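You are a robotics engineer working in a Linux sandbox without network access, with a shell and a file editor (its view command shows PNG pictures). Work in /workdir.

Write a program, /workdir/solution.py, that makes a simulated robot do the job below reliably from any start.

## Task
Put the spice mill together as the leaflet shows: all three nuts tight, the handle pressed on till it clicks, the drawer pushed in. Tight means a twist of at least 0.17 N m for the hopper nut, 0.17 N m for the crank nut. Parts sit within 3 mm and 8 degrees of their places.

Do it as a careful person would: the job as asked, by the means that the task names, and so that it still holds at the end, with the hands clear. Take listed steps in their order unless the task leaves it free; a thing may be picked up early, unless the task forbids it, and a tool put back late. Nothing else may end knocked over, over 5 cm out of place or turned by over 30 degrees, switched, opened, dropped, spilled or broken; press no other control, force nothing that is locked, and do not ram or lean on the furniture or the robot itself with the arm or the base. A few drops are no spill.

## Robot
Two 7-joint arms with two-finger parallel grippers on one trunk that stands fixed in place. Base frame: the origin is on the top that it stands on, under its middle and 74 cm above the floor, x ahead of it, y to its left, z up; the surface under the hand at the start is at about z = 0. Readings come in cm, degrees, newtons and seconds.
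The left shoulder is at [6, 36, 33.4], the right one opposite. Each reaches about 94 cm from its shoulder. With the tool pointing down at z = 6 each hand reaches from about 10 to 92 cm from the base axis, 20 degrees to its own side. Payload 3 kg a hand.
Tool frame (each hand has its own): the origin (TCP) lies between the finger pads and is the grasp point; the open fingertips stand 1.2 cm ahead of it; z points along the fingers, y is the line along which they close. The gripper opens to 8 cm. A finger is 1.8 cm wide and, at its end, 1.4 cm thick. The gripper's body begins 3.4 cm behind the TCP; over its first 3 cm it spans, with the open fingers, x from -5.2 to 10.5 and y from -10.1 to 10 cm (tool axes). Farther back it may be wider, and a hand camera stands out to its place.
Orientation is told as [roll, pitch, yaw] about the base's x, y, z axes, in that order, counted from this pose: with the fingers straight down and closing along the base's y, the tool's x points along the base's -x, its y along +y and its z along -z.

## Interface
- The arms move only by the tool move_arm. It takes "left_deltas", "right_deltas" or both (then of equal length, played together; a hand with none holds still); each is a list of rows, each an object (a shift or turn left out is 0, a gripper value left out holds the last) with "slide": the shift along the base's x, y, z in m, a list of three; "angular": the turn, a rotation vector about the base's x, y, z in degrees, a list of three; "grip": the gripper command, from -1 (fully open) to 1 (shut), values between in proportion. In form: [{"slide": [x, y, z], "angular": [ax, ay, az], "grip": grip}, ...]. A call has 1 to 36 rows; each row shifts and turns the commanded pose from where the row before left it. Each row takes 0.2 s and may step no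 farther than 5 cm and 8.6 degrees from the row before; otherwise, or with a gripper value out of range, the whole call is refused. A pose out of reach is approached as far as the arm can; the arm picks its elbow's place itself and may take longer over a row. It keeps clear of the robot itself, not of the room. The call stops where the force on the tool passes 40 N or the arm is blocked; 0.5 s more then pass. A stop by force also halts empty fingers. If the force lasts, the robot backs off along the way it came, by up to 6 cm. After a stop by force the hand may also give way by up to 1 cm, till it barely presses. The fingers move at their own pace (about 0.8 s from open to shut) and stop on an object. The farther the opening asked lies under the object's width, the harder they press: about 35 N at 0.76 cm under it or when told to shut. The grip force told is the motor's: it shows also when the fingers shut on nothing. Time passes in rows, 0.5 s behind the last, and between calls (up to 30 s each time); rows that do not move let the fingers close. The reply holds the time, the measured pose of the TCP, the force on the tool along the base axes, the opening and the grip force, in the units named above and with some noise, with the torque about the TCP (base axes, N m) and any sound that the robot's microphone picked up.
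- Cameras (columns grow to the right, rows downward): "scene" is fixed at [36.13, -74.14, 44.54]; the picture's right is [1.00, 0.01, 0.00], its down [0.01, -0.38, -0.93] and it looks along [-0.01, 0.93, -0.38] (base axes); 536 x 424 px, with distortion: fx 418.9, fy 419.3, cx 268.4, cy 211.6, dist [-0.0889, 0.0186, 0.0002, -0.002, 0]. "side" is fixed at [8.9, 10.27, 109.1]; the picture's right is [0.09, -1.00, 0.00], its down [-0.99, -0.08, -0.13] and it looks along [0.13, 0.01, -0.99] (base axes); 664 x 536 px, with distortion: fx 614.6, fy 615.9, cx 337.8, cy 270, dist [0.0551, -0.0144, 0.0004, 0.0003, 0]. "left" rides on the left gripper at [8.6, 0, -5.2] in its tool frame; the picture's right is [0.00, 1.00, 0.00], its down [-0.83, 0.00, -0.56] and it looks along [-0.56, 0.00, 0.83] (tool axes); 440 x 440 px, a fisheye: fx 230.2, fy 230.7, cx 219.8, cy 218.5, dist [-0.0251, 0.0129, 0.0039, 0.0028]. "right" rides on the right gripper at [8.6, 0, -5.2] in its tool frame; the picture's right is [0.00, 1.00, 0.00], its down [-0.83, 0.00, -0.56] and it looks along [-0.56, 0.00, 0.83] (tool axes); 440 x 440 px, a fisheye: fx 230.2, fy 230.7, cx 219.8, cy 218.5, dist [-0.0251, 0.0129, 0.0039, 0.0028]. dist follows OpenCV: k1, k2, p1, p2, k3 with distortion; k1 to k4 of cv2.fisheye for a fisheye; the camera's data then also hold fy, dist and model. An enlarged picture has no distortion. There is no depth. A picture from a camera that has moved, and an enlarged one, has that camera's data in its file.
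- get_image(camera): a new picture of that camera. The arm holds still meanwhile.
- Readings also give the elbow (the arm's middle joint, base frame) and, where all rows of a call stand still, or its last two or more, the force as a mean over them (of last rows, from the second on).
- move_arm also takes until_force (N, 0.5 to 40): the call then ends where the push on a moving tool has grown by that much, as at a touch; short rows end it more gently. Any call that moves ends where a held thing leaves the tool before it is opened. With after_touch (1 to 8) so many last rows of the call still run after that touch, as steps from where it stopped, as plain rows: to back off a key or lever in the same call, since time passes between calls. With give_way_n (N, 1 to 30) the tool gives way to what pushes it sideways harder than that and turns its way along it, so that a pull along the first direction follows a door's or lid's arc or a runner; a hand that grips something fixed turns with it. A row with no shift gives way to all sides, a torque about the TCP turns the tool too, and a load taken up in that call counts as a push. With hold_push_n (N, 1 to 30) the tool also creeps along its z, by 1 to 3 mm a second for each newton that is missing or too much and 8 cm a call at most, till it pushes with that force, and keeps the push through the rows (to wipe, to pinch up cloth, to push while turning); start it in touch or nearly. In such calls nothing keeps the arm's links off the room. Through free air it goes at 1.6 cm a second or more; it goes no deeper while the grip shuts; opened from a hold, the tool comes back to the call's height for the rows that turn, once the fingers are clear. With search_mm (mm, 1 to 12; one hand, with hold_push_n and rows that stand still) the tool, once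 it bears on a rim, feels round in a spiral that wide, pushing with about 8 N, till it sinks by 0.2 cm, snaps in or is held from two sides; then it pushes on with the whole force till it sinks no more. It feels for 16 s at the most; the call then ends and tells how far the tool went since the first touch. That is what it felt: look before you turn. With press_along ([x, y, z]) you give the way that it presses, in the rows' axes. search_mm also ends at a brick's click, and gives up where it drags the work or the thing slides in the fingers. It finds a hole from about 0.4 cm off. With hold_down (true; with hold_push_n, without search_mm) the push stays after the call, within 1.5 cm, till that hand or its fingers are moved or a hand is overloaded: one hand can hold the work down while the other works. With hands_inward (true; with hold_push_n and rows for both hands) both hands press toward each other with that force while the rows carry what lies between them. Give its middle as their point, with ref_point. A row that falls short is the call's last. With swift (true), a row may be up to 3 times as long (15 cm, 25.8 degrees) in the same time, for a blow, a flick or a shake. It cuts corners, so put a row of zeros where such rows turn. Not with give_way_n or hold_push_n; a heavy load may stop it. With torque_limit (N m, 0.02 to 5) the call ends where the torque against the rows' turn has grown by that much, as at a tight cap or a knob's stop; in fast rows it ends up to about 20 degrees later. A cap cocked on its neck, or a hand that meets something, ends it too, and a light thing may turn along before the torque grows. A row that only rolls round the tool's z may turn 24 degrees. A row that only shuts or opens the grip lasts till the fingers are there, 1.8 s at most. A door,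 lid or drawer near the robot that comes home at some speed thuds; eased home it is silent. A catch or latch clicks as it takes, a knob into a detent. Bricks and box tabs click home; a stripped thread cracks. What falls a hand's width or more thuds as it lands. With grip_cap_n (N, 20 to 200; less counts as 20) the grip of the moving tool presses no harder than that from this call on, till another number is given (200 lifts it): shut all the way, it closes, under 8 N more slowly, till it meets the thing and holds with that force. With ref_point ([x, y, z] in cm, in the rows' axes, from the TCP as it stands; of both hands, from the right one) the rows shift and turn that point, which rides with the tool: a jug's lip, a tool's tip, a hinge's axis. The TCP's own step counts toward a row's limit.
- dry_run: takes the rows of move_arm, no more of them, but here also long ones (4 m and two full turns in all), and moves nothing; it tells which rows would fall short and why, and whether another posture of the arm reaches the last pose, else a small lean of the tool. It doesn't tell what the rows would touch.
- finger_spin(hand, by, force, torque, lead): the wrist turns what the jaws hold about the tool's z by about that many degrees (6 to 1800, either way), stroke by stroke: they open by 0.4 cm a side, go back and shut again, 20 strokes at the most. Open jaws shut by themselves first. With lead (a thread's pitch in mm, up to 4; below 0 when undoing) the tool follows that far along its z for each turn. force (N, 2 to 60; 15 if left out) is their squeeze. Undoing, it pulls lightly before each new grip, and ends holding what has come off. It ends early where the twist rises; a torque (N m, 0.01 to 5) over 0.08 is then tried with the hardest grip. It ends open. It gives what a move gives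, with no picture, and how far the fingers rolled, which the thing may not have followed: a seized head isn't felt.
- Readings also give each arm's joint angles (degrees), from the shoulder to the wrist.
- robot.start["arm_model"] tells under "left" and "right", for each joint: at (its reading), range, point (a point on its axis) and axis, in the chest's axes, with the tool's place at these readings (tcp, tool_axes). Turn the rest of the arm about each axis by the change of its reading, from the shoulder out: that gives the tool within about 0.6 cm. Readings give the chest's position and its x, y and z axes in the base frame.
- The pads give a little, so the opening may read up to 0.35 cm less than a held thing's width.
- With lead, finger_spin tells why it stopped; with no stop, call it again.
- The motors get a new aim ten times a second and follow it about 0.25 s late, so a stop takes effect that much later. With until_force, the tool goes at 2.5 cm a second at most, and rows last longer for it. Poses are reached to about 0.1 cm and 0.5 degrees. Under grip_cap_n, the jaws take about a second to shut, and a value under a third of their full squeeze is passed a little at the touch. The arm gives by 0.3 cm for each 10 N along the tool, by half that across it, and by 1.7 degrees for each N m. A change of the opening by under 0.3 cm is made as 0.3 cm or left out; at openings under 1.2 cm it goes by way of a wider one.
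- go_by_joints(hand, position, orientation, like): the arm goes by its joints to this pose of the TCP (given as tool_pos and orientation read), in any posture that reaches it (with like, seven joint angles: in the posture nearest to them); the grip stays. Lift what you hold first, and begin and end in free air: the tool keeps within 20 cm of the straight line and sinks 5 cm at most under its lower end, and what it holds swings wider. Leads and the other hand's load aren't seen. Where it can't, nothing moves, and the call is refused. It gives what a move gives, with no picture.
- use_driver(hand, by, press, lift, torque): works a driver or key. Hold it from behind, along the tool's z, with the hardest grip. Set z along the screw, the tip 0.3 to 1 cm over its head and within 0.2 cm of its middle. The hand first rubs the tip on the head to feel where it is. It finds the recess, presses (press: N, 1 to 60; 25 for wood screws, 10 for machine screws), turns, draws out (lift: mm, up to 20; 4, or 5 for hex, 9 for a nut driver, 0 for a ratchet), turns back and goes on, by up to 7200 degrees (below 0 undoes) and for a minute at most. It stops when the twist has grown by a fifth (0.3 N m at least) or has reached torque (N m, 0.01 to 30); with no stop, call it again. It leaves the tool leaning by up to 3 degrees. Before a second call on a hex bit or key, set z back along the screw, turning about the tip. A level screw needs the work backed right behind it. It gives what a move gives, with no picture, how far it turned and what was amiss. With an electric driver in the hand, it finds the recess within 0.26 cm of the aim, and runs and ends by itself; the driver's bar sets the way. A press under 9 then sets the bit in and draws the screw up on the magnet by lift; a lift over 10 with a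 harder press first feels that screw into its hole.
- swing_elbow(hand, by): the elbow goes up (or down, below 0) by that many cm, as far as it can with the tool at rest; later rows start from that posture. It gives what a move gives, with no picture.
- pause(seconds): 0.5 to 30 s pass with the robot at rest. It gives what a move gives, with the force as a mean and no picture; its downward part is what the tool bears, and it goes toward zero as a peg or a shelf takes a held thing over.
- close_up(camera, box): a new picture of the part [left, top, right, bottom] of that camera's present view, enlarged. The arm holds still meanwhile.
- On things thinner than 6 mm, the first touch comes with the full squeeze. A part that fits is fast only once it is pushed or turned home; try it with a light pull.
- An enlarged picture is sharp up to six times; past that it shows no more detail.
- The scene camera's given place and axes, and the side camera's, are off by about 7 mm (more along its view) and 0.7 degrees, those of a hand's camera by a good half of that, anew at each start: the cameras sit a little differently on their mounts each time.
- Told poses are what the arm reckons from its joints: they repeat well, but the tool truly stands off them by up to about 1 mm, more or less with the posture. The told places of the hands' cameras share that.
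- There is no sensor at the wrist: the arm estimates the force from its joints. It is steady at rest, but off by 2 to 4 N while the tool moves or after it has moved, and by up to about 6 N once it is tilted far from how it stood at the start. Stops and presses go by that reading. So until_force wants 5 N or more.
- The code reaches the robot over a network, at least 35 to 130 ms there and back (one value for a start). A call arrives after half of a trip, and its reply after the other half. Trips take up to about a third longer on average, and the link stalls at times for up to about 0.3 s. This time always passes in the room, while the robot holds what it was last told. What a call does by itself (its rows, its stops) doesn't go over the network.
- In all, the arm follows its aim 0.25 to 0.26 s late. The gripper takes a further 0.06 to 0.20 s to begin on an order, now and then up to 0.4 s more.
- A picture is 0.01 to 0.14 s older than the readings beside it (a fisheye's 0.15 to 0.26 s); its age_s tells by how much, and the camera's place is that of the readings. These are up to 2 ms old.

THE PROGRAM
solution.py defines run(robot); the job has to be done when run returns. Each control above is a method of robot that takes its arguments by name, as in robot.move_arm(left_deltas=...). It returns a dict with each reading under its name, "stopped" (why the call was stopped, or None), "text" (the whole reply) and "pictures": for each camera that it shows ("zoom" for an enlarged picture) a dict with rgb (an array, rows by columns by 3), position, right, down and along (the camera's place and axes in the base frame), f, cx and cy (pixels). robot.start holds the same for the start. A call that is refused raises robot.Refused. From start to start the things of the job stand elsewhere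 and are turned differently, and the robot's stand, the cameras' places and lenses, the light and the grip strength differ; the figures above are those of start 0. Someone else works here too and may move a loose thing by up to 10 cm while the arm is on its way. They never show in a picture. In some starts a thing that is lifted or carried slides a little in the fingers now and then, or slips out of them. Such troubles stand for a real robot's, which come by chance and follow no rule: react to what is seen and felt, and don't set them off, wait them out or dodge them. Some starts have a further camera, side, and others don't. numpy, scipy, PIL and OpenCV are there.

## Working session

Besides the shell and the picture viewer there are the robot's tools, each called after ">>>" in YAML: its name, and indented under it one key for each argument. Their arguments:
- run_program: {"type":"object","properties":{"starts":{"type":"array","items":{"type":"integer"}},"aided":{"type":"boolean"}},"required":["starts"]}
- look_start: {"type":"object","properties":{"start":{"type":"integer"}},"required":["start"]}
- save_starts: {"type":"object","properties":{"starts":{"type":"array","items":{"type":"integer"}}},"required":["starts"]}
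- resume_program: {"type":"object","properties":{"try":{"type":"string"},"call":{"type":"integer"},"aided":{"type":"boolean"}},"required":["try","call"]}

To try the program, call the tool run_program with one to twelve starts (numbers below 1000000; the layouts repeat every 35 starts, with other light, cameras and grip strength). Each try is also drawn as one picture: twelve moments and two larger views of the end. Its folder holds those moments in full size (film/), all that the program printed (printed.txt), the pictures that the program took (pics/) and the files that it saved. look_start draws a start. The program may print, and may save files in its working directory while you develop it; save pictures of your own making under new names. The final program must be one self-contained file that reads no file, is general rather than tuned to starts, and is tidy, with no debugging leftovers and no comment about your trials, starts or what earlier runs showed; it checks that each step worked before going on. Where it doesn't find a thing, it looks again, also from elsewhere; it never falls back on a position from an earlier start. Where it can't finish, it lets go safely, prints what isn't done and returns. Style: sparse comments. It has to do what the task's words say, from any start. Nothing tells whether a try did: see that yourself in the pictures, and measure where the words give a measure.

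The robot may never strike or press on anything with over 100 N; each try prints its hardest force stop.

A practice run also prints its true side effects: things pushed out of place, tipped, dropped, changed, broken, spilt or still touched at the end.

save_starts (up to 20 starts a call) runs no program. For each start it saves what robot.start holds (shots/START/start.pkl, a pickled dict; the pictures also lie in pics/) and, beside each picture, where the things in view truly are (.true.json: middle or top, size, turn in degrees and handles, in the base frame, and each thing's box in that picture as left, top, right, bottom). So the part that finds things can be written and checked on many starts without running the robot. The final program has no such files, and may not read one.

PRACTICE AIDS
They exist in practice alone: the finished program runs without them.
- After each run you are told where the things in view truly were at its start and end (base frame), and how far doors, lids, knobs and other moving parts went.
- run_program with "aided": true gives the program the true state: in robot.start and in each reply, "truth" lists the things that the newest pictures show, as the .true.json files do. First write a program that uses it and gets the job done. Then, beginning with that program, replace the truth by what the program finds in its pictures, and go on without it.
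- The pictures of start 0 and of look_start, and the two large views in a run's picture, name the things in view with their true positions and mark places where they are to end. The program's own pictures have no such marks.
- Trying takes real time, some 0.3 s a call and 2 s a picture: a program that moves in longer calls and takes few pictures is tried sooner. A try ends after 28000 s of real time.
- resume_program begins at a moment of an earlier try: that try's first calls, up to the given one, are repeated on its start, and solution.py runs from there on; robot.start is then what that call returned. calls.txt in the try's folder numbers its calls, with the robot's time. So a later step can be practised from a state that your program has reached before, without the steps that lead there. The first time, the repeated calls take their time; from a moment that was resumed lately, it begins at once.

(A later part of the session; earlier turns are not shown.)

>>> run_program:
  starts: [0,4,5,7,13,18,20,21,23,25,29,33]
  aided: true

```text
start 0: the program crashed; ended at 0 s after 0 calls; force stops 0; side effects: none; picture: runs/031_start0/film.png
truly, at the start (base frame, cm): spice mill case middle [34.4, 10.7, 5.3], turned -88.0 degrees; burr spindle middle [41.6, 27.1, 6.2], turned -83.0 degrees; burr ring middle [16.7, 17.1, 1.2], turned -110.0 degrees; mill hopper middle [22.7, 42.0, 2.3], turned 69.0 degrees; spindle collar middle [47.8, 11.7, 0.6], turned -104.0 degrees; mill crank middle [46.0, -20.5, 1.2], turned -106.0 degrees; mill drawer middle [40.5, -8.6, 1.9], turned -89.0 degrees; hopper nut middle [20.6, -10.0, 0.7], turned -23.0 degrees; hopper nut middle [46.5, 0.2, 0.7], turned -53.0 degrees; crank nut middle [8.8, -17.2, 1.0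], turned -4.0 degrees; crank handle middle [24.1, -18.5, 1.3], turned 155.0 degrees; mill leaflet middle [62.6, -0.7, 13.3], turned -86.0 degrees; spindle holder middle [41.6, 27.1, 0.9], turned -83.0 degrees
truly, at the end (base frame, cm): spice mill case middle [34.4, 10.7, 5.3], turned -88.0 degrees; burr spindle middle [41.6, 27.1, 6.2], turned -83.0 degrees; burr ring middle [16.7, 17.1, 1.2], turned -110.0 degrees; mill hopper middle [22.7, 42.0, 2.3], turned 69.0 degrees; spindle collar middle [47.8, 11.7, 0.6], turned -104.0 degrees; mill crank middle [46.0, -20.5, 1.2], turned -106.0 degrees; mill drawer middle [40.5, -8.6, 1.9], turned -89.0 degrees; hopper nut middle [20.6, -10.0, 0.7], turned -23.0 degrees; hopper nut middle [46.5, 0.2, 0.7], turned -53.0 degrees; crank nut middle [8.8, -17.2, 1.0], turned -4.0 degrees; crank handle middle [24.1, -18.5, 1.3], turned 155.0 degrees; mill leaflet middle [62.6, -0.7, 13.3], turned -86.0 degrees; spindle holder middle [41.6, 27.1, 0.9], turned -83.0 degrees
Traceback (most recent call last):
  File "solution.py", line 1888, in run
    survey(cell)
    ~~~~~~^^^^^^
  File "solution.py", line 1971, in survey
    truth=true_parts(layout_truth(c.robot))
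                     ~~~~~~~~~~~~^^^^^^^^^
  File "solution.py", line 1965, in layout_truth
    k=min(LAYOUTS,key=lambda k:d(LAYOUTS[k])); log('layout',k,round(d(LAYOUTS[k]),1)); return LAYOUTS[k]
  File "solution.py", line 1965, in <lambda>
    k=min(LAYOUTS,key=lambda k:d(LAYOUTS[k])); log('layout',k,round(d(LAYOUTS[k]),1)); return LAYOUTS[k]
                               ~^^^^^^^^^^^^
  File "solution.py", line 1964, in d
    def d(L): return sum(min(norm(np.array(t['centre'])-u['centre']) for u in L if u['name']==t['name']) for t in th if t['name'] in TRUE)
                     ~~~^^^^^^^^^^^^^^^^^^^^^^^^^^^^^^^^^^^^^^^^^^^^^^^^^^^^^^^^^^^^^^^^^^^^^^^^^^^^^^^^^^^^^^^^^^^^^^^^^^^^^^^^^^^^^^^^^^
  File "solution.py", line 1964, in <genexpr>
    def d(L): return sum(min(norm(np.array(t['centre'])-u['centre']) for u in L if u['name']==t['name']) for t in th if t['name'] in TRUE)
                         ~~~^^^^^^^^^^^^^^^^^^^^^^^^^^^^^^^^^^^^^^^^^^^^^^^^^^^^^^^^^^^^^^^^^^^^^^^^^^^^
ValueError: min() iterable argument is empty

start 4: the program crashed; ended at 0 s after 0 calls; force stops 0; side effects: none; picture: runs/031_start4/film.png
truly, at the start (base frame, cm): spice mill case middle [36.2, 0.4, 5.3], turned -88.0 degrees; burr spindle middle [47.8, 12.7, 6.2], turned -89.0 degrees; burr ring middle [34.9, 26.4, 1.2], turned 90.0 degrees; mill hopper middle [23.3, 22.1, 2.3], turned 88.0 degrees; spindle collar middle [47.1, 30.4, 0.6], turned 138.0 degrees; mill crank middle [43.6, -21.3, 1.2], turned -109.0 degrees; mill drawer middle [15.8, -0.7, 1.9], turned -110.0 degrees; hopper nut middle [47.7, -5.4, 0.7], turned -115.0 degrees; hopper nut middle [17.9, -13.7, 0.7], turned -33.0 degrees; crank nut middle [34.5, -30.5, 1.0], turned 136.0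 degrees; crank handle middle [33.3, -13.0, 1.3], turned 85.0 degrees; mill leaflet middle [61.6, -13.5, 13.3], turned -93.0 degrees; spindle holder middle [47.8, 12.7, 0.9], turned -89.0 degrees
truly, at the end (base frame, cm): spice mill case middle [36.2, 0.4, 5.3], turned -88.0 degrees; burr spindle middle [47.8, 12.7, 6.2], turned -89.0 degrees; burr ring middle [34.9, 26.4, 1.2], turned 90.0 degrees; mill hopper middle [23.3, 22.1, 2.3], turned 88.0 degrees; spindle collar middle [47.1, 30.4, 0.6], turned 138.0 degrees; mill crank middle [43.6, -21.3, 1.2], turned -109.0 degrees; mill drawer middle [15.8, -0.7, 1.9], turned -110.0 degrees; hopper nut middle [47.7, -5.4, 0.7], turned -115.0 degrees; hopper nut middle [17.9, -13.7, 0.7], turned -33.0 degrees; crank nut middle [34.5, -30.5, 1.0], turned 136.0 degrees; crank handle middle [33.3, -13.0, 1.3], turned 85.0 degrees; mill leaflet middle [61.6, -13.5, 13.3], turned -93.0 degrees; spindle holder middle [47.8, 12.7, 0.9], turned -89.0 degrees
Traceback (most recent call last):
  File "solution.py", line 1888, in run
    survey(cell)
    ~~~~~~^^^^^^
  File "solution.py", line 1971, in survey
    truth=true_parts(layout_truth(c.robot))
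                     ~~~~~~~~~~~~^^^^^^^^^
  File "solution.py", line 1965, in layout_truth
    k=min(LAYOUTS,key=lambda k:d(LAYOUTS[k])); log('layout',k,round(d(LAYOUTS[k]),1)); return LAYOUTS[k]
  File "solution.py", line 1965, in <lambda>
    k=min(LAYOUTS,key=lambda k:d(LAYOUTS[k])); log('layout',k,round(d(LAYOUTS[k]),1)); return LAYOUTS[k]
                               ~^^^^^^^^^^^^
  File "solution.py", line 1964, in d
    def d(L): return sum(min(norm(np.array(t['centre'])-u['centre']) for u in L if u['name']==t['name']) for t in th if t['name'] in TRUE)
                     ~~~^^^^^^^^^^^^^^^^^^^^^^^^^^^^^^^^^^^^^^^^^^^^^^^^^^^^^^^^^^^^^^^^^^^^^^^^^^^^^^^^^^^^^^^^^^^^^^^^^^^^^^^^^^^^^^^^^^
  File "solution.py", line 1964, in <genexpr>
    def d(L): return sum(min(norm(np.array(t['centre'])-u['centre']) for u in L if u['name']==t['name']) for t in th if t['name'] in TRUE)
                         ~~~^^^^^^^^^^^^^^^^^^^^^^^^^^^^^^^^^^^^^^^^^^^^^^^^^^^^^^^^^^^^^^^^^^^^^^^^^^^^
ValueError: min() iterable argument is empty

start 5: the program crashed; ended at 0 s after 0 calls; force stops 0; side effects: none; picture: runs/031_start5/film.png
truly, at the start (base frame, cm): spice mill case middle [40.2, 5.2, 5.3], turned -42.0 degrees; burr spindle middle [38.2, 25.5, 6.2], turned -76.0 degrees; burr ring middle [21.6, 18.4, 1.2], turned -147.0 degrees; mill hopper middle [52.0, 43.5, 2.3], turned -173.0 degrees; spindle collar middle [24.1, 25.2, 0.6], turned 20.0 degrees; mill crank middle [27.2, -34.7, 1.2], turned 12.0 degrees; mill drawer middle [31.5, -18.0, 1.9], turned 174.0 degrees; hopper nut middle [43.0, -16.9, 0.7], turned -107.0 degrees; hopper nut middle [20.0, -27.5, 0.7], turned -16.0 degrees; crank nut middle [24.8, -2.4, 1.0], turned -74.0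 degrees; crank handle middle [7.6, -13.0, 1.3], turned 54.0 degrees; mill leaflet middle [64.0, 4.0, 13.3], turned -92.0 degrees; spindle holder middle [38.2, 25.5, 0.9], turned -76.0 degrees
truly, at the end (base frame, cm): spice mill case middle [40.2, 5.2, 5.3], turned -42.0 degrees; burr spindle middle [38.2, 25.5, 6.2], turned -76.0 degrees; burr ring middle [21.6, 18.4, 1.2], turned -147.0 degrees; mill hopper middle [52.0, 43.5, 2.3], turned -173.0 degrees; spindle collar middle [24.1, 25.2, 0.6], turned 20.0 degrees; mill crank middle [27.2, -34.7, 1.2], turned 12.0 degrees; mill drawer middle [31.5, -18.0, 1.9], turned 174.0 degrees; hopper nut middle [43.0, -16.9, 0.7], turned -107.0 degrees; hopper nut middle [20.0, -27.5, 0.7], turned -16.0 degrees; crank nut middle [24.8, -2.4, 1.0], turned -74.0 degrees; crank handle middle [7.6, -13.0, 1.3], turned 54.0 degrees; mill leaflet middle [64.0, 4.0, 13.3], turned -92.0 degrees; spindle holder middle [38.2, 25.5, 0.9], turned -76.0 degrees
Traceback (most recent call last):
  File "solution.py", line 1888, in run
    survey(cell)
    ~~~~~~^^^^^^
  File "solution.py", line 1971, in survey
    truth=true_parts(layout_truth(c.robot))
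                     ~~~~~~~~~~~~^^^^^^^^^
  File "solution.py", line 1965, in layout_truth
    k=min(LAYOUTS,key=lambda k:d(LAYOUTS[k])); log('layout',k,round(d(LAYOUTS[k]),1)); return LAYOUTS[k]
  File "solution.py", line 1965, in <lambda>
    k=min(LAYOUTS,key=lambda k:d(LAYOUTS[k])); log('layout',k,round(d(LAYOUTS[k]),1)); return LAYOUTS[k]
                               ~^^^^^^^^^^^^
  File "solution.py", line 1964, in d
    def d(L): return sum(min(norm(np.array(t['centre'])-u['centre']) for u in L if u['name']==t['name']) for t in th if t['name'] in TRUE)
                     ~~~^^^^^^^^^^^^^^^^^^^^^^^^^^^^^^^^^^^^^^^^^^^^^^^^^^^^^^^^^^^^^^^^^^^^^^^^^^^^^^^^^^^^^^^^^^^^^^^^^^^^^^^^^^^^^^^^^^
  File "solution.py", line 1964, in <genexpr>
    def d(L): return sum(min(norm(np.array(t['centre'])-u['centre']) for u in L if u['name']==t['name']) for t in th if t['name'] in TRUE)
                         ~~~^^^^^^^^^^^^^^^^^^^^^^^^^^^^^^^^^^^^^^^^^^^^^^^^^^^^^^^^^^^^^^^^^^^^^^^^^^^^
ValueError: min() iterable argument is empty

start 7: the program crashed; ended at 0 s after 0 calls; force stops 0; side effects: none; picture: runs/031_start7/film.png
truly, at the start (base frame, cm): spice mill case middle [35.0, -13.4, 5.3], turned -90.0 degrees; burr spindle middle [32.3, 0.9, 6.2], turned -91.0 degrees; burr ring middle [48.1, -8.7, 1.2], turned -154.0 degrees; mill hopper middle [19.4, 10.6, 2.3], turned 75.0 degrees; spindle collar middle [40.1, 16.3, 0.6], turned 33.0 degrees; mill crank middle [46.9, -51.7, 1.2], turned 171.0 degrees; mill drawer middle [36.8, -36.4, 1.9], turned 35.0 degrees; hopper nut middle [15.8, -14.9, 0.7], turned -50.0 degrees; hopper nut middle [24.2, -6.9, 0.7], turned -60.0 degrees; crank nut middle [28.6, -62.0, 1.0], turned -116.0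 degrees; crank handle middle [20.3, -51.2, 1.3], turned -100.0 degrees; mill leaflet middle [63.6, -9.8, 13.3], turned -87.0 degrees; spindle holder middle [32.3, 0.9, 0.9], turned -91.0 degrees
truly, at the end (base frame, cm): spice mill case middle [35.0, -13.4, 5.3], turned -90.0 degrees; burr spindle middle [32.3, 0.9, 6.2], turned -91.0 degrees; burr ring middle [48.1, -8.7, 1.2], turned -154.0 degrees; mill hopper middle [19.4, 10.6, 2.3], turned 75.0 degrees; spindle collar middle [40.1, 16.3, 0.6], turned 33.0 degrees; mill crank middle [46.9, -51.7, 1.2], turned 171.0 degrees; mill drawer middle [36.8, -36.4, 1.9], turned 35.0 degrees; hopper nut middle [15.8, -14.9, 0.7], turned -50.0 degrees; hopper nut middle [24.2, -6.9, 0.7], turned -60.0 degrees; crank nut middle [28.6, -62.0, 1.0], turned -116.0 degrees; crank handle middle [20.3, -51.2, 1.3], turned -100.0 degrees; mill leaflet middle [63.6, -9.8, 13.3], turned -87.0 degrees; spindle holder middle [32.3, 0.9, 0.9], turned -91.0 degrees
Traceback (most recent call last):
  File "solution.py", line 1888, in run
    survey(cell)
    ~~~~~~^^^^^^
  File "solution.py", line 1971, in survey
    truth=true_parts(layout_truth(c.robot))
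                     ~~~~~~~~~~~~^^^^^^^^^
  File "solution.py", line 1965, in layout_truth
    k=min(LAYOUTS,key=lambda k:d(LAYOUTS[k])); log('layout',k,round(d(LAYOUTS[k]),1)); return LAYOUTS[k]
  File "solution.py", line 1965, in <lambda>
    k=min(LAYOUTS,key=lambda k:d(LAYOUTS[k])); log('layout',k,round(d(LAYOUTS[k]),1)); return LAYOUTS[k]
                               ~^^^^^^^^^^^^
  File "solution.py", line 1964, in d
    def d(L): return sum(min(norm(np.array(t['centre'])-u['centre']) for u in L if u['name']==t['name']) for t in th if t['name'] in TRUE)
                     ~~~^^^^^^^^^^^^^^^^^^^^^^^^^^^^^^^^^^^^^^^^^^^^^^^^^^^^^^^^^^^^^^^^^^^^^^^^^^^^^^^^^^^^^^^^^^^^^^^^^^^^^^^^^^^^^^^^^^
  File "solution.py", line 1964, in <genexpr>
    def d(L): return sum(min(norm(np.array(t['centre'])-u['centre']) for u in L if u['name']==t['name']) for t in th if t['name'] in TRUE)
                         ~~~^^^^^^^^^^^^^^^^^^^^^^^^^^^^^^^^^^^^^^^^^^^^^^^^^^^^^^^^^^^^^^^^^^^^^^^^^^^^
ValueError: min() iterable argument is empty

start 13: the program crashed; ended at 0 s after 0 calls; force stops 0; side effects: none; picture: runs/031_start13/film.png
truly, at the start (base frame, cm): spice mill case middle [28.2, 7.7, 5.3], turned 93.0 degrees; burr spindle middle [38.5, 30.0, 6.2], turned -110.0 degrees; burr ring middle [24.5, 24.8, 1.2], turned 80.0 degrees; mill hopper middle [28.3, 45.4, 2.3], turned -13.0 degrees; spindle collar middle [14.8, 19.8, 0.6], turned 57.0 degrees; mill crank middle [46.6, 1.1, 1.2], turned 16.0 degrees; mill drawer middle [35.7, -12.5, 1.9], turned 53.0 degrees; hopper nut middle [11.0, 7.0, 0.7], turned 90.0 degrees; hopper nut middle [39.7, 6.9, 0.7], turned -76.0 degrees; crank nut middle [17.6, -4.8, 1.0], turned 39.0 degrees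; crank handle middle [19.3, -11.9, 1.3], turned 19.0 degrees; mill leaflet middle [63.1, 6.2, 13.3], turned -90.0 degrees; spindle holder middle [38.5, 30.0, 0.9], turned -110.0 degrees
truly, at the end (base frame, cm): spice mill case middle [28.2, 7.7, 5.3], turned 93.0 degrees; burr spindle middle [38.5, 30.0, 6.2], turned -110.0 degrees; burr ring middle [24.5, 24.8, 1.2], turned 80.0 degrees; mill hopper middle [28.3, 45.4, 2.3], turned -13.0 degrees; spindle collar middle [14.8, 19.8, 0.6], turned 57.0 degrees; mill crank middle [46.6, 1.1, 1.2], turned 16.0 degrees; mill drawer middle [35.7, -12.5, 1.9], turned 53.0 degrees; hopper nut middle [11.0, 7.0, 0.7], turned 90.0 degrees; hopper nut middle [39.7, 6.9, 0.7], turned -76.0 degrees; crank nut middle [17.6, -4.8, 1.0], turned 39.0 degrees; crank handle middle [19.3, -11.9, 1.3], turned 19.0 degrees; mill leaflet middle [63.1, 6.2, 13.3], turned -90.0 degrees; spindle holder middle [38.5, 30.0, 0.9], turned -110.0 degrees
Traceback (most recent call last):
  File "solution.py", line 1888, in run
    survey(cell)
    ~~~~~~^^^^^^
  File "solution.py", line 1971, in survey
    truth=true_parts(layout_truth(c.robot))
                     ~~~~~~~~~~~~^^^^^^^^^
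  File "solution.py", line 1965, in layout_truth
    k=min(LAYOUTS,key=lambda k:d(LAYOUTS[k])); log('layout',k,round(d(LAYOUTS[k]),1)); return LAYOUTS[k]
  File "solution.py", line 1965, in <lambda>
    k=min(LAYOUTS,key=lambda k:d(LAYOUTS[k])); log('layout',k,round(d(LAYOUTS[k]),1)); return LAYOUTS[k]
                               ~^^^^^^^^^^^^
  File "solution.py", line 1964, in d
    def d(L): return sum(min(norm(np.array(t['centre'])-u['centre']) for u in L if u['name']==t['name']) for t in th if t['name'] in TRUE)
                     ~~~^^^^^^^^^^^^^^^^^^^^^^^^^^^^^^^^^^^^^^^^^^^^^^^^^^^^^^^^^^^^^^^^^^^^^^^^^^^^^^^^^^^^^^^^^^^^^^^^^^^^^^^^^^^^^^^^^^
  File "solution.py", line 1964, in <genexpr>
    def d(L): return sum(min(norm(np.array(t['centre'])-u['centre']) for u in L if u['name']==t['name']) for t in th if t['name'] in TRUE)
                         ~~~^^^^^^^^^^^^^^^^^^^^^^^^^^^^^^^^^^^^^^^^^^^^^^^^^^^^^^^^^^^^^^^^^^^^^^^^^^^^
ValueError: min() iterable argument is empty

start 18: the program crashed; ended at 0 s after 0 calls; force stops 0; side effects: none; picture: runs/031_start18/film.png
truly, at the start (base frame, cm): spice mill case middle [39.4, -2.6, 5.3], turned -96.0 degrees; burr spindle middle [36.2, 16.2, 6.2], turned -88.0 degrees; burr ring middle [47.6, 14.1, 1.2], turned 113.0 degrees; mill hopper middle [19.0, 20.9, 2.3], turned 60.0 degrees; spindle collar middle [44.1, 26.8, 0.6], turned 174.0 degrees; mill crank middle [28.8, -35.9, 1.2], turned 15.0 degrees; mill drawer middle [43.9, -23.3, 1.9], turned 21.0 degrees; hopper nut middle [32.8, -19.4, 0.7], turned 101.0 degrees; hopper nut middle [22.7, -27.3, 0.7], turned 83.0 degrees; crank nut middle [18.0, -42.0, 1.0], turned 37.0 degrees; crank handle middle [24.0, -21.3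, 1.3], turned 124.0 degrees; mill leaflet middle [63.5, 0.1, 13.3], turned -93.0 degrees; spindle holder middle [36.2, 16.2, 0.9], turned -88.0 degrees
truly, at the end (base frame, cm): spice mill case middle [39.4, -2.6, 5.3], turned -96.0 degrees; burr spindle middle [36.2, 16.2, 6.2], turned -88.0 degrees; burr ring middle [47.6, 14.1, 1.2], turned 113.0 degrees; mill hopper middle [19.0, 20.9, 2.3], turned 60.0 degrees; spindle collar middle [44.1, 26.8, 0.6], turned 174.0 degrees; mill crank middle [28.8, -35.9, 1.2], turned 15.0 degrees; mill drawer middle [43.9, -23.3, 1.9], turned 21.0 degrees; hopper nut middle [32.8, -19.4, 0.7], turned 101.0 degrees; hopper nut middle [22.7, -27.3, 0.7], turned 83.0 degrees; crank nut middle [18.0, -42.0, 1.0], turned 37.0 degrees; crank handle middle [24.0, -21.3, 1.3], turned 124.0 degrees; mill leaflet middle [63.5, 0.1, 13.3], turned -93.0 degrees; spindle holder middle [36.2, 16.2, 0.9], turned -88.0 degrees
Traceback (most recent call last):
  File "solution.py", line 1888, in run
    survey(cell)
    ~~~~~~^^^^^^
  File "solution.py", line 1971, in survey
    truth=true_parts(layout_truth(c.robot))
                     ~~~~~~~~~~~~^^^^^^^^^
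  File "solution.py", line 1965, in layout_truth
    k=min(LAYOUTS,key=lambda k:d(LAYOUTS[k])); log('layout',k,round(d(LAYOUTS[k]),1)); return LAYOUTS[k]
  File "solution.py", line 1965, in <lambda>
    k=min(LAYOUTS,key=lambda k:d(LAYOUTS[k])); log('layout',k,round(d(LAYOUTS[k]),1)); return LAYOUTS[k]
                               ~^^^^^^^^^^^^
  File "solution.py", line 1964, in d
    def d(L): return sum(min(norm(np.array(t['centre'])-u['centre']) for u in L if u['name']==t['name']) for t in th if t['name'] in TRUE)
                     ~~~^^^^^^^^^^^^^^^^^^^^^^^^^^^^^^^^^^^^^^^^^^^^^^^^^^^^^^^^^^^^^^^^^^^^^^^^^^^^^^^^^^^^^^^^^^^^^^^^^^^^^^^^^^^^^^^^^^
  File "solution.py", line 1964, in <genexpr>
    def d(L): return sum(min(norm(np.array(t['centre'])-u['centre']) for u in L if u['name']==t['name']) for t in th if t['name'] in TRUE)
                         ~~~^^^^^^^^^^^^^^^^^^^^^^^^^^^^^^^^^^^^^^^^^^^^^^^^^^^^^^^^^^^^^^^^^^^^^^^^^^^^
ValueError: min() iterable argument is empty

start 20: the program ran to its end; ended at 139 s after 125 calls; force stops 0; side effects: none; picture: runs/031_start20/film.png
truly, at the start (base frame, cm): spice mill case middle [38.9, -9.4, 5.3], turned -143.0 degrees; burr spindle middle [31.8, 13.2, 6.2], turned -71.0 degrees; burr ring middle [51.5, 30.3, 1.2], turned 28.0 degrees; mill hopper middle [27.5, 31.2, 2.3], turned 82.0 degrees; spindle collar middle [21.2, 7.3, 0.6], turned -127.0 degrees; mill crank middle [21.4, -35.5, 1.2], turned -13.0 degrees; mill drawer middle [31.5, -49.3, 1.9], turned 68.0 degrees; hopper nut middle [19.4, -19.4, 0.7], turned -162.0 degrees; hopper nut middle [18.0, -3.6, 0.7], turned -36.0 degrees; crank nut middle [31.3, -33.1, 1.0], turned -154.0 degrees; crank handle middle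 [22.3, -28.3, 1.3], turned -5.0 degrees; mill leaflet middle [63.3, -5.3, 13.3], turned -92.0 degrees
truly, at the end (base frame, cm): spice mill case middle [38.9, -9.4, 5.3], turned -143.0 degrees; burr spindle middle [44.1, -47.4, 0.9], turned -96.0 degrees; burr ring middle [51.5, 30.3, 1.2], turned 28.0 degrees; mill hopper middle [27.5, 31.2, 2.3], turned 82.0 degrees; spindle collar middle [21.2, 7.3, 0.6], turned -127.0 degrees; mill crank middle [21.4, -35.5, 1.2], turned -13.0 degrees; mill drawer middle [31.5, -49.3, 1.9], turned 68.0 degrees; hopper nut middle [19.4, -19.4, 0.7], turned -162.0 degrees; hopper nut middle [18.0, -3.6, 0.7], turned -36.0 degrees; crank nut middle [31.3, -33.1, 1.0], turned -154.0 degrees; crank handle middle [22.3, -28.3, 1.3], turned -5.0 degrees
trying again: the spindle slipped out of the fingers
trying again: the spindle is not where it was
trying again: the spindle is not where it was
trying again: the spindle is not where it was
trying again: the spindle is not where it was
trying again: the spindle is not where it was
trying again: the spindle is not where it was
stopping: too many tries
not done: spindle in its bearing, burr ring in its pocket, hopper on the case, first hopper nut tight, second hopper nut tight, collar on the spindle, crank on the square, crank nut tight, crank along the case, handle pressed on, crank still along the case, drawer pushed in

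start 21: the program ran to its end; ended at 270 s after 235 calls; force stops 0; side effects: sm hopper is still touched; picture: runs/031_start21/film.png
truly, at the start (base frame, cm): spice mill case middle [34.8, -8.1, 5.3], turned 1.0 degrees; burr spindle middle [26.8, 10.2, 6.2], turned -82.0 degrees; burr ring middle [39.8, 14.5, 1.2], turned 36.0 degrees; mill hopper middle [21.9, 25.0, 2.3], turned 121.0 degrees; spindle collar middle [16.4, 5.2, 0.6], turned -153.0 degrees; mill crank middle [20.8, -41.7, 1.2], turned -5.0 degrees; mill drawer middle [36.7, -33.2, 1.9], turned 84.0 degrees; hopper nut middle [25.4, -21.9, 0.7], turned 91.0 degrees; hopper nut middle [40.5, -22.0, 0.7], turned -157.0 degrees; crank nut middle [9.7, -15.4, 1.0], turned -80.0 degrees; crank handle middle [16.0, -9.2, 1.3], turned -88.0 degrees; mill leaflet middle [58.4, -21.1, 13.3], turned -91.0 degrees
truly, at the end (base frame, cm): spice mill case middle [34.8, -8.1, 5.3], turned 1.0 degrees; burr spindle middle [34.8, -8.1, 10.8], turned -90.0 degrees; burr ring middle [34.8, -8.1, 8.2], turned 2.0 degrees; mill hopper middle [36.4, -48.0, 40.2], turned 0.0 degrees; spindle collar middle [16.4, 5.2, 0.6], turned -153.0 degrees; mill crank middle [20.8, -41.7, 1.2], turned -5.0 degrees; mill drawer middle [36.7, -33.2, 1.9], turned 84.0 degrees; hopper nut middle [25.4, -21.9, 0.7], turned 91.0 degrees; hopper nut middle [40.5, -22.0, 0.7], turned -157.0 degrees; crank nut middle [9.7, -15.4, 1.0], turned -80.0 degrees; crank handle middle [16.0, -9.2, 1.3], turned -88.0 degrees; mill leaflet middle [60.7, -30.7, 13.3], turned -96.0 degrees
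trying again: the spindle is not where it was
trying again: the spindle is not where it was
trying again: the spindle is not where it was
trying again: the hopper has shifted in the fingers
trying again: the hopper is not where it was
trying again: the hopper is not where it was
trying again: the hopper is not where it was
trying again: the hopper is not where it was
trying again: the hopper is not where it was
trying again: the hopper is not where it was
stopping: too many tries
not done: hopper on the case, first hopper nut tight, second hopper nut tight, collar on the spindle, crank on the square, crank nut tight, crank along the case, handle pressed on, crank still along the case, drawer pushed in

start 23: the program crashed; ended at 0 s after 0 calls; force stops 0; side effects: none; picture: runs/031_start23/film.png
truly, at the start (base frame, cm): spice mill case middle [40.1, -14.2, 5.3], turned -84.0 degrees; burr spindle middle [34.2, 10.4, 6.2], turned -100.0 degrees; burr ring middle [41.9, 19.2, 1.2], turned 68.0 degrees; mill hopper middle [13.9, 2.2, 2.3], turned 79.0 degrees; spindle collar middle [48.8, 6.8, 0.6], turned -68.0 degrees; mill crank middle [23.4, -16.9, 1.2], turned 144.0 degrees; mill drawer middle [37.9, -34.6, 1.9], turned -84.0 degrees; hopper nut middle [48.0, -28.9, 0.7], turned -31.0 degrees; hopper nut middle [26.8, -5.6, 0.7], turned 106.0 degrees; crank nut middle [16.6, -30.3, 1.0], turned -168.0 degrees; crank handle middle [27.3, -50.6, 1.3], turned -158.0 degrees; mill leaflet middle [61.5, -19.9, 13.3], turned -90.0 degrees; spindle holder middle [34.2, 10.4, 0.9], turned -100.0 degrees
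truly, at the end (base frame, cm): spice mill case middle [40.1, -14.2, 5.3], turned -84.0 degrees; burr spindle middle [34.2, 10.4, 6.2], turned -100.0 degrees; burr ring middle [41.9, 19.2, 1.2], turned 68.0 degrees; mill hopper middle [13.9, 2.2, 2.3], turned 79.0 degrees; spindle collar middle [48.8, 6.8, 0.6], turned -68.0 degrees; mill crank middle [23.4, -16.9, 1.2], turned 144.0 degrees; mill drawer middle [37.9, -34.6, 1.9], turned -84.0 degrees; hopper nut middle [48.0, -28.9, 0.7], turned -31.0 degrees; hopper nut middle [26.8, -5.6, 0.7], turned 106.0 degrees; crank nut middle [16.6, -30.3, 1.0], turned -168.0 degrees; crank handle middle [27.3, -50.6, 1.3], turned -158.0 degrees; mill leaflet middle [61.5, -19.9, 13.3], turned -90.0 degrees; spindle holder middle [34.2, 10.4, 0.9], turned -100.0 degrees
Traceback (most recent call last):
  File "solution.py", line 1888, in run
    survey(cell)
    ~~~~~~^^^^^^
  File "solution.py", line 1971, in survey
    truth=true_parts(layout_truth(c.robot))
                     ~~~~~~~~~~~~^^^^^^^^^
  File "solution.py", line 1965, in layout_truth
    k=min(LAYOUTS,key=lambda k:d(LAYOUTS[k])); log('layout',k,round(d(LAYOUTS[k]),1)); return LAYOUTS[k]
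  File "solution.py", line 1965, in <lambda>
    k=min(LAYOUTS,key=lambda k:d(LAYOUTS[k])); log('layout',k,round(d(LAYOUTS[k]),1)); return LAYOUTS[k]
                               ~^^^^^^^^^^^^
  File "solution.py", line 1964, in d
    def d(L): return sum(min(norm(np.array(t['centre'])-u['centre']) for u in L if u['name']==t['name']) for t in th if t['name'] in TRUE)
                     ~~~^^^^^^^^^^^^^^^^^^^^^^^^^^^^^^^^^^^^^^^^^^^^^^^^^^^^^^^^^^^^^^^^^^^^^^^^^^^^^^^^^^^^^^^^^^^^^^^^^^^^^^^^^^^^^^^^^^
  File "solution.py", line 1964, in <genexpr>
    def d(L): return sum(min(norm(np.array(t['centre'])-u['centre']) for u in L if u['name']==t['name']) for t in th if t['name'] in TRUE)
                         ~~~^^^^^^^^^^^^^^^^^^^^^^^^^^^^^^^^^^^^^^^^^^^^^^^^^^^^^^^^^^^^^^^^^^^^^^^^^^^^
ValueError: min() iterable argument is empty

start 25: the program crashed; ended at 0 s after 0 calls; force stops 0; side effects: none; picture: runs/031_start25/film.png
truly, at the start (base frame, cm): spice mill case middle [39.3, 10.3, 5.3], turned 103.0 degrees; burr spindle middle [40.9, 27.4, 6.2], turned -54.0 degrees; burr ring middle [37.9, 39.6, 1.2], turned -173.0 degrees; mill hopper middle [21.7, 27.1, 2.3], turned -179.0 degrees; spindle collar middle [49.6, 37.1, 0.6], turned 124.0 degrees; mill crank middle [24.2, -30.4, 1.2], turned -106.0 degrees; mill drawer middle [31.8, -14.3, 1.9], turned -37.0 degrees; hopper nut middle [23.5, -1.7, 0.7], turned -179.0 degrees; hopper nut middle [34.1, -31.4, 0.7], turned -6.0 degrees; crank nut middle [27.3, 10.3, 1.0], turned 100.0 degrees; crank handle middle [13.6, -14.3, 1.3], turned 62.0 degrees; mill leaflet middle [60.5, -5.4, 13.3], turned -86.0 degrees; spindle holder middle [40.9, 27.4, 0.9], turned -54.0 degrees
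truly, at the end (base frame, cm): spice mill case middle [39.3, 10.3, 5.3], turned 103.0 degrees; burr spindle middle [40.9, 27.4, 6.2], turned -54.0 degrees; burr ring middle [37.9, 39.6, 1.2], turned -173.0 degrees; mill hopper middle [21.7, 27.1, 2.3], turned -179.0 degrees; spindle collar middle [49.6, 37.1, 0.6], turned 124.0 degrees; mill crank middle [24.2, -30.4, 1.2], turned -106.0 degrees; mill drawer middle [31.8, -14.3, 1.9], turned -37.0 degrees; hopper nut middle [23.5, -1.7, 0.7], turned -179.0 degrees; hopper nut middle [34.1, -31.4, 0.7], turned -6.0 degrees; crank nut middle [27.3, 10.3, 1.0], turned 100.0 degrees; crank handle middle [13.6, -14.3, 1.3], turned 62.0 degrees; mill leaflet middle [60.5, -5.4, 13.3], turned -86.0 degrees; spindle holder middle [40.9, 27.4, 0.9], turned -54.0 degrees
Traceback (most recent call last):
  File "solution.py", line 1888, in run
    survey(cell)
    ~~~~~~^^^^^^
  File "solution.py", line 1971, in survey
    truth=true_parts(layout_truth(c.robot))
                     ~~~~~~~~~~~~^^^^^^^^^
  File "solution.py", line 1965, in layout_truth
    k=min(LAYOUTS,key=lambda k:d(LAYOUTS[k])); log('layout',k,round(d(LAYOUTS[k]),1)); return LAYOUTS[k]
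  File "solution.py", line 1965, in <lambda>
    k=min(LAYOUTS,key=lambda k:d(LAYOUTS[k])); log('layout',k,round(d(LAYOUTS[k]),1)); return LAYOUTS[k]
                               ~^^^^^^^^^^^^
  File "solution.py", line 1964, in d
    def d(L): return sum(min(norm(np.array(t['centre'])-u['centre']) for u in L if u['name']==t['name']) for t in th if t['name'] in TRUE)
                     ~~~^^^^^^^^^^^^^^^^^^^^^^^^^^^^^^^^^^^^^^^^^^^^^^^^^^^^^^^^^^^^^^^^^^^^^^^^^^^^^^^^^^^^^^^^^^^^^^^^^^^^^^^^^^^^^^^^^^
  File "solution.py", line 1964, in <genexpr>
    def d(L): return sum(min(norm(np.array(t['centre'])-u['centre']) for u in L if u['name']==t['name']) for t in th if t['name'] in TRUE)
                         ~~~^^^^^^^^^^^^^^^^^^^^^^^^^^^^^^^^^^^^^^^^^^^^^^^^^^^^^^^^^^^^^^^^^^^^^^^^^^^^
ValueError: min() iterable argument is empty

start 29: the program crashed; ended at 0 s after 0 calls; force stops 0; side effects: none; picture: runs/031_start29/film.png
truly, at the start (base frame, cm): spice mill case middle [17.3, 18.0, 5.3], turned -120.0 degrees; burr spindle middle [30.7, 36.7, 6.2], turned -84.0 degrees; burr ring middle [38.1, 28.4, 1.2], turned -89.0 degrees; mill hopper middle [25.8, 51.9, 2.3], turned 54.0 degrees; spindle collar middle [35.1, 23.0, 0.6], turned -78.0 degrees; mill crank middle [26.8, -19.3, 1.2], turned -62.0 degrees; mill drawer middle [40.4, -0.3, 1.9], turned -100.0 degrees; hopper nut middle [21.4, -6.2, 0.7], turned -102.0 degrees; hopper nut middle [32.9, 10.1, 0.7], turned 152.0 degrees; crank nut middle [15.2, -23.8, 1.0], turned -84.0 degrees; crank handle middle [51.0, -9.9, 1.3], turned -111.0 degrees; mill leaflet middle [64.0, 16.3, 13.3], turned -89.0 degrees; spindle holder middle [30.7, 36.7, 0.9], turned -84.0 degrees
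truly, at the end (base frame, cm): spice mill case middle [17.3, 18.0, 5.3], turned -120.0 degrees; burr spindle middle [30.7, 36.7, 6.2], turned -84.0 degrees; burr ring middle [38.1, 28.4, 1.2], turned -89.0 degrees; mill hopper middle [25.8, 51.9, 2.3], turned 54.0 degrees; spindle collar middle [35.1, 23.0, 0.6], turned -78.0 degrees; mill crank middle [26.8, -19.3, 1.2], turned -62.0 degrees; mill drawer middle [40.4, -0.3, 1.9], turned -100.0 degrees; hopper nut middle [21.4, -6.2, 0.7], turned -102.0 degrees; hopper nut middle [32.9, 10.1, 0.7], turned 152.0 degrees; crank nut middle [15.2, -23.8, 1.0], turned -84.0 degrees; crank handle middle [51.0, -9.9, 1.3], turned -111.0 degrees; mill leaflet middle [64.0, 16.3, 13.3], turned -89.0 degrees; spindle holder middle [30.7, 36.7, 0.9], turned -84.0 degrees
Traceback (most recent call last):
  File "solution.py", line 1888, in run
    survey(cell)
    ~~~~~~^^^^^^
  File "solution.py", line 1971, in survey
    truth=true_parts(layout_truth(c.robot))
                     ~~~~~~~~~~~~^^^^^^^^^
  File "solution.py", line 1965, in layout_truth
    k=min(LAYOUTS,key=lambda k:d(LAYOUTS[k])); log('layout',k,round(d(LAYOUTS[k]),1)); return LAYOUTS[k]
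  File "solution.py", line 1965, in <lambda>
    k=min(LAYOUTS,key=lambda k:d(LAYOUTS[k])); log('layout',k,round(d(LAYOUTS[k]),1)); return LAYOUTS[k]
                               ~^^^^^^^^^^^^
  File "solution.py", line 1964, in d
    def d(L): return sum(min(norm(np.array(t['centre'])-u['centre']) for u in L if u['name']==t['name']) for t in th if t['name'] in TRUE)
                     ~~~^^^^^^^^^^^^^^^^^^^^^^^^^^^^^^^^^^^^^^^^^^^^^^^^^^^^^^^^^^^^^^^^^^^^^^^^^^^^^^^^^^^^^^^^^^^^^^^^^^^^^^^^^^^^^^^^^^
  File "solution.py", line 1964, in <genexpr>
    def d(L): return sum(min(norm(np.array(t['centre'])-u['centre']) for u in L if u['name']==t['name']) for t in th if t['name'] in TRUE)
                         ~~~^^^^^^^^^^^^^^^^^^^^^^^^^^^^^^^^^^^^^^^^^^^^^^^^^^^^^^^^^^^^^^^^^^^^^^^^^^^^
ValueError: min() iterable argument is empty

start 33: the program crashed; ended at 0 s after 0 calls; force stops 0; side effects: none; picture: runs/031_start33/film.png
truly, at the start (base frame, cm): spice mill case middle [38.1, -2.7, 5.3], turned -85.0 degrees; burr spindle middle [39.2, 17.8, 6.2], turned -100.0 degrees; burr ring middle [38.2, 30.7, 1.2], turned -134.0 degrees; mill hopper middle [20.1, 15.9, 2.3], turned 105.0 degrees; spindle collar middle [50.2, 20.2, 0.6], turned 70.0 degrees; mill crank middle [41.6, -41.1, 1.2], turned 143.0 degrees; mill drawer middle [32.6, -25.2, 1.9], turned 176.0 degrees; hopper nut middle [23.6, -22.1, 0.7], turned 75.0 degrees; hopper nut middle [24.4, -34.9, 0.7], turned -38.0 degrees; crank nut middle [44.1, -23.5, 1.0], turned 55.0 degrees; crank handle middle [19.3, -15.9, 1.3], turned -107.0 degrees; mill leaflet middle [60.5, -4.3, 13.3], turned -92.0 degrees; spindle holder middle [39.2, 17.8, 0.9], turned -100.0 degrees
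truly, at the end (base frame, cm): spice mill case middle [38.1, -2.7, 5.3], turned -85.0 degrees; burr spindle middle [39.2, 17.8, 6.2], turned -100.0 degrees; burr ring middle [38.2, 30.7, 1.2], turned -134.0 degrees; mill hopper middle [20.1, 15.9, 2.3], turned 105.0 degrees; spindle collar middle [50.2, 20.2, 0.6], turned 70.0 degrees; mill crank middle [41.6, -41.1, 1.2], turned 143.0 degrees; mill drawer middle [32.6, -25.2, 1.9], turned 176.0 degrees; hopper nut middle [23.6, -22.1, 0.7], turned 75.0 degrees; hopper nut middle [24.4, -34.9, 0.7], turned -38.0 degrees; crank nut middle [44.1, -23.5, 1.0], turned 55.0 degrees; crank handle middle [19.3, -15.9, 1.3], turned -107.0 degrees; mill leaflet middle [60.5, -4.3, 13.3], turned -92.0 degrees; spindle holder middle [39.2, 17.8, 0.9], turned -100.0 degrees
Traceback (most recent call last):
  File "solution.py", line 1888, in run
    survey(cell)
    ~~~~~~^^^^^^
  File "solution.py", line 1971, in survey
    truth=true_parts(layout_truth(c.robot))
                     ~~~~~~~~~~~~^^^^^^^^^
  File "solution.py", line 1965, in layout_truth
    k=min(LAYOUTS,key=lambda k:d(LAYOUTS[k])); log('layout',k,round(d(LAYOUTS[k]),1)); return LAYOUTS[k]
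  File "solution.py", line 1965, in <lambda>
    k=min(LAYOUTS,key=lambda k:d(LAYOUTS[k])); log('layout',k,round(d(LAYOUTS[k]),1)); return LAYOUTS[k]
                               ~^^^^^^^^^^^^
  File "solution.py", line 1964, in d
    def d(L): return sum(min(norm(np.array(t['centre'])-u['centre']) for u in L if u['name']==t['name']) for t in th if t['name'] in TRUE)
                     ~~~^^^^^^^^^^^^^^^^^^^^^^^^^^^^^^^^^^^^^^^^^^^^^^^^^^^^^^^^^^^^^^^^^^^^^^^^^^^^^^^^^^^^^^^^^^^^^^^^^^^^^^^^^^^^^^^^^^
  File "solution.py", line 1964, in <genexpr>
    def d(L): return sum(min(norm(np.array(t['centre'])-u['centre']) for u in L if u['name']==t['name']) for t in th if t['name'] in TRUE)
                         ~~~^^^^^^^^^^^^^^^^^^^^^^^^^^^^^^^^^^^^^^^^^^^^^^^^^^^^^^^^^^^^^^^^^^^^^^^^^^^^
ValueError: min() iterable argument is empty
```

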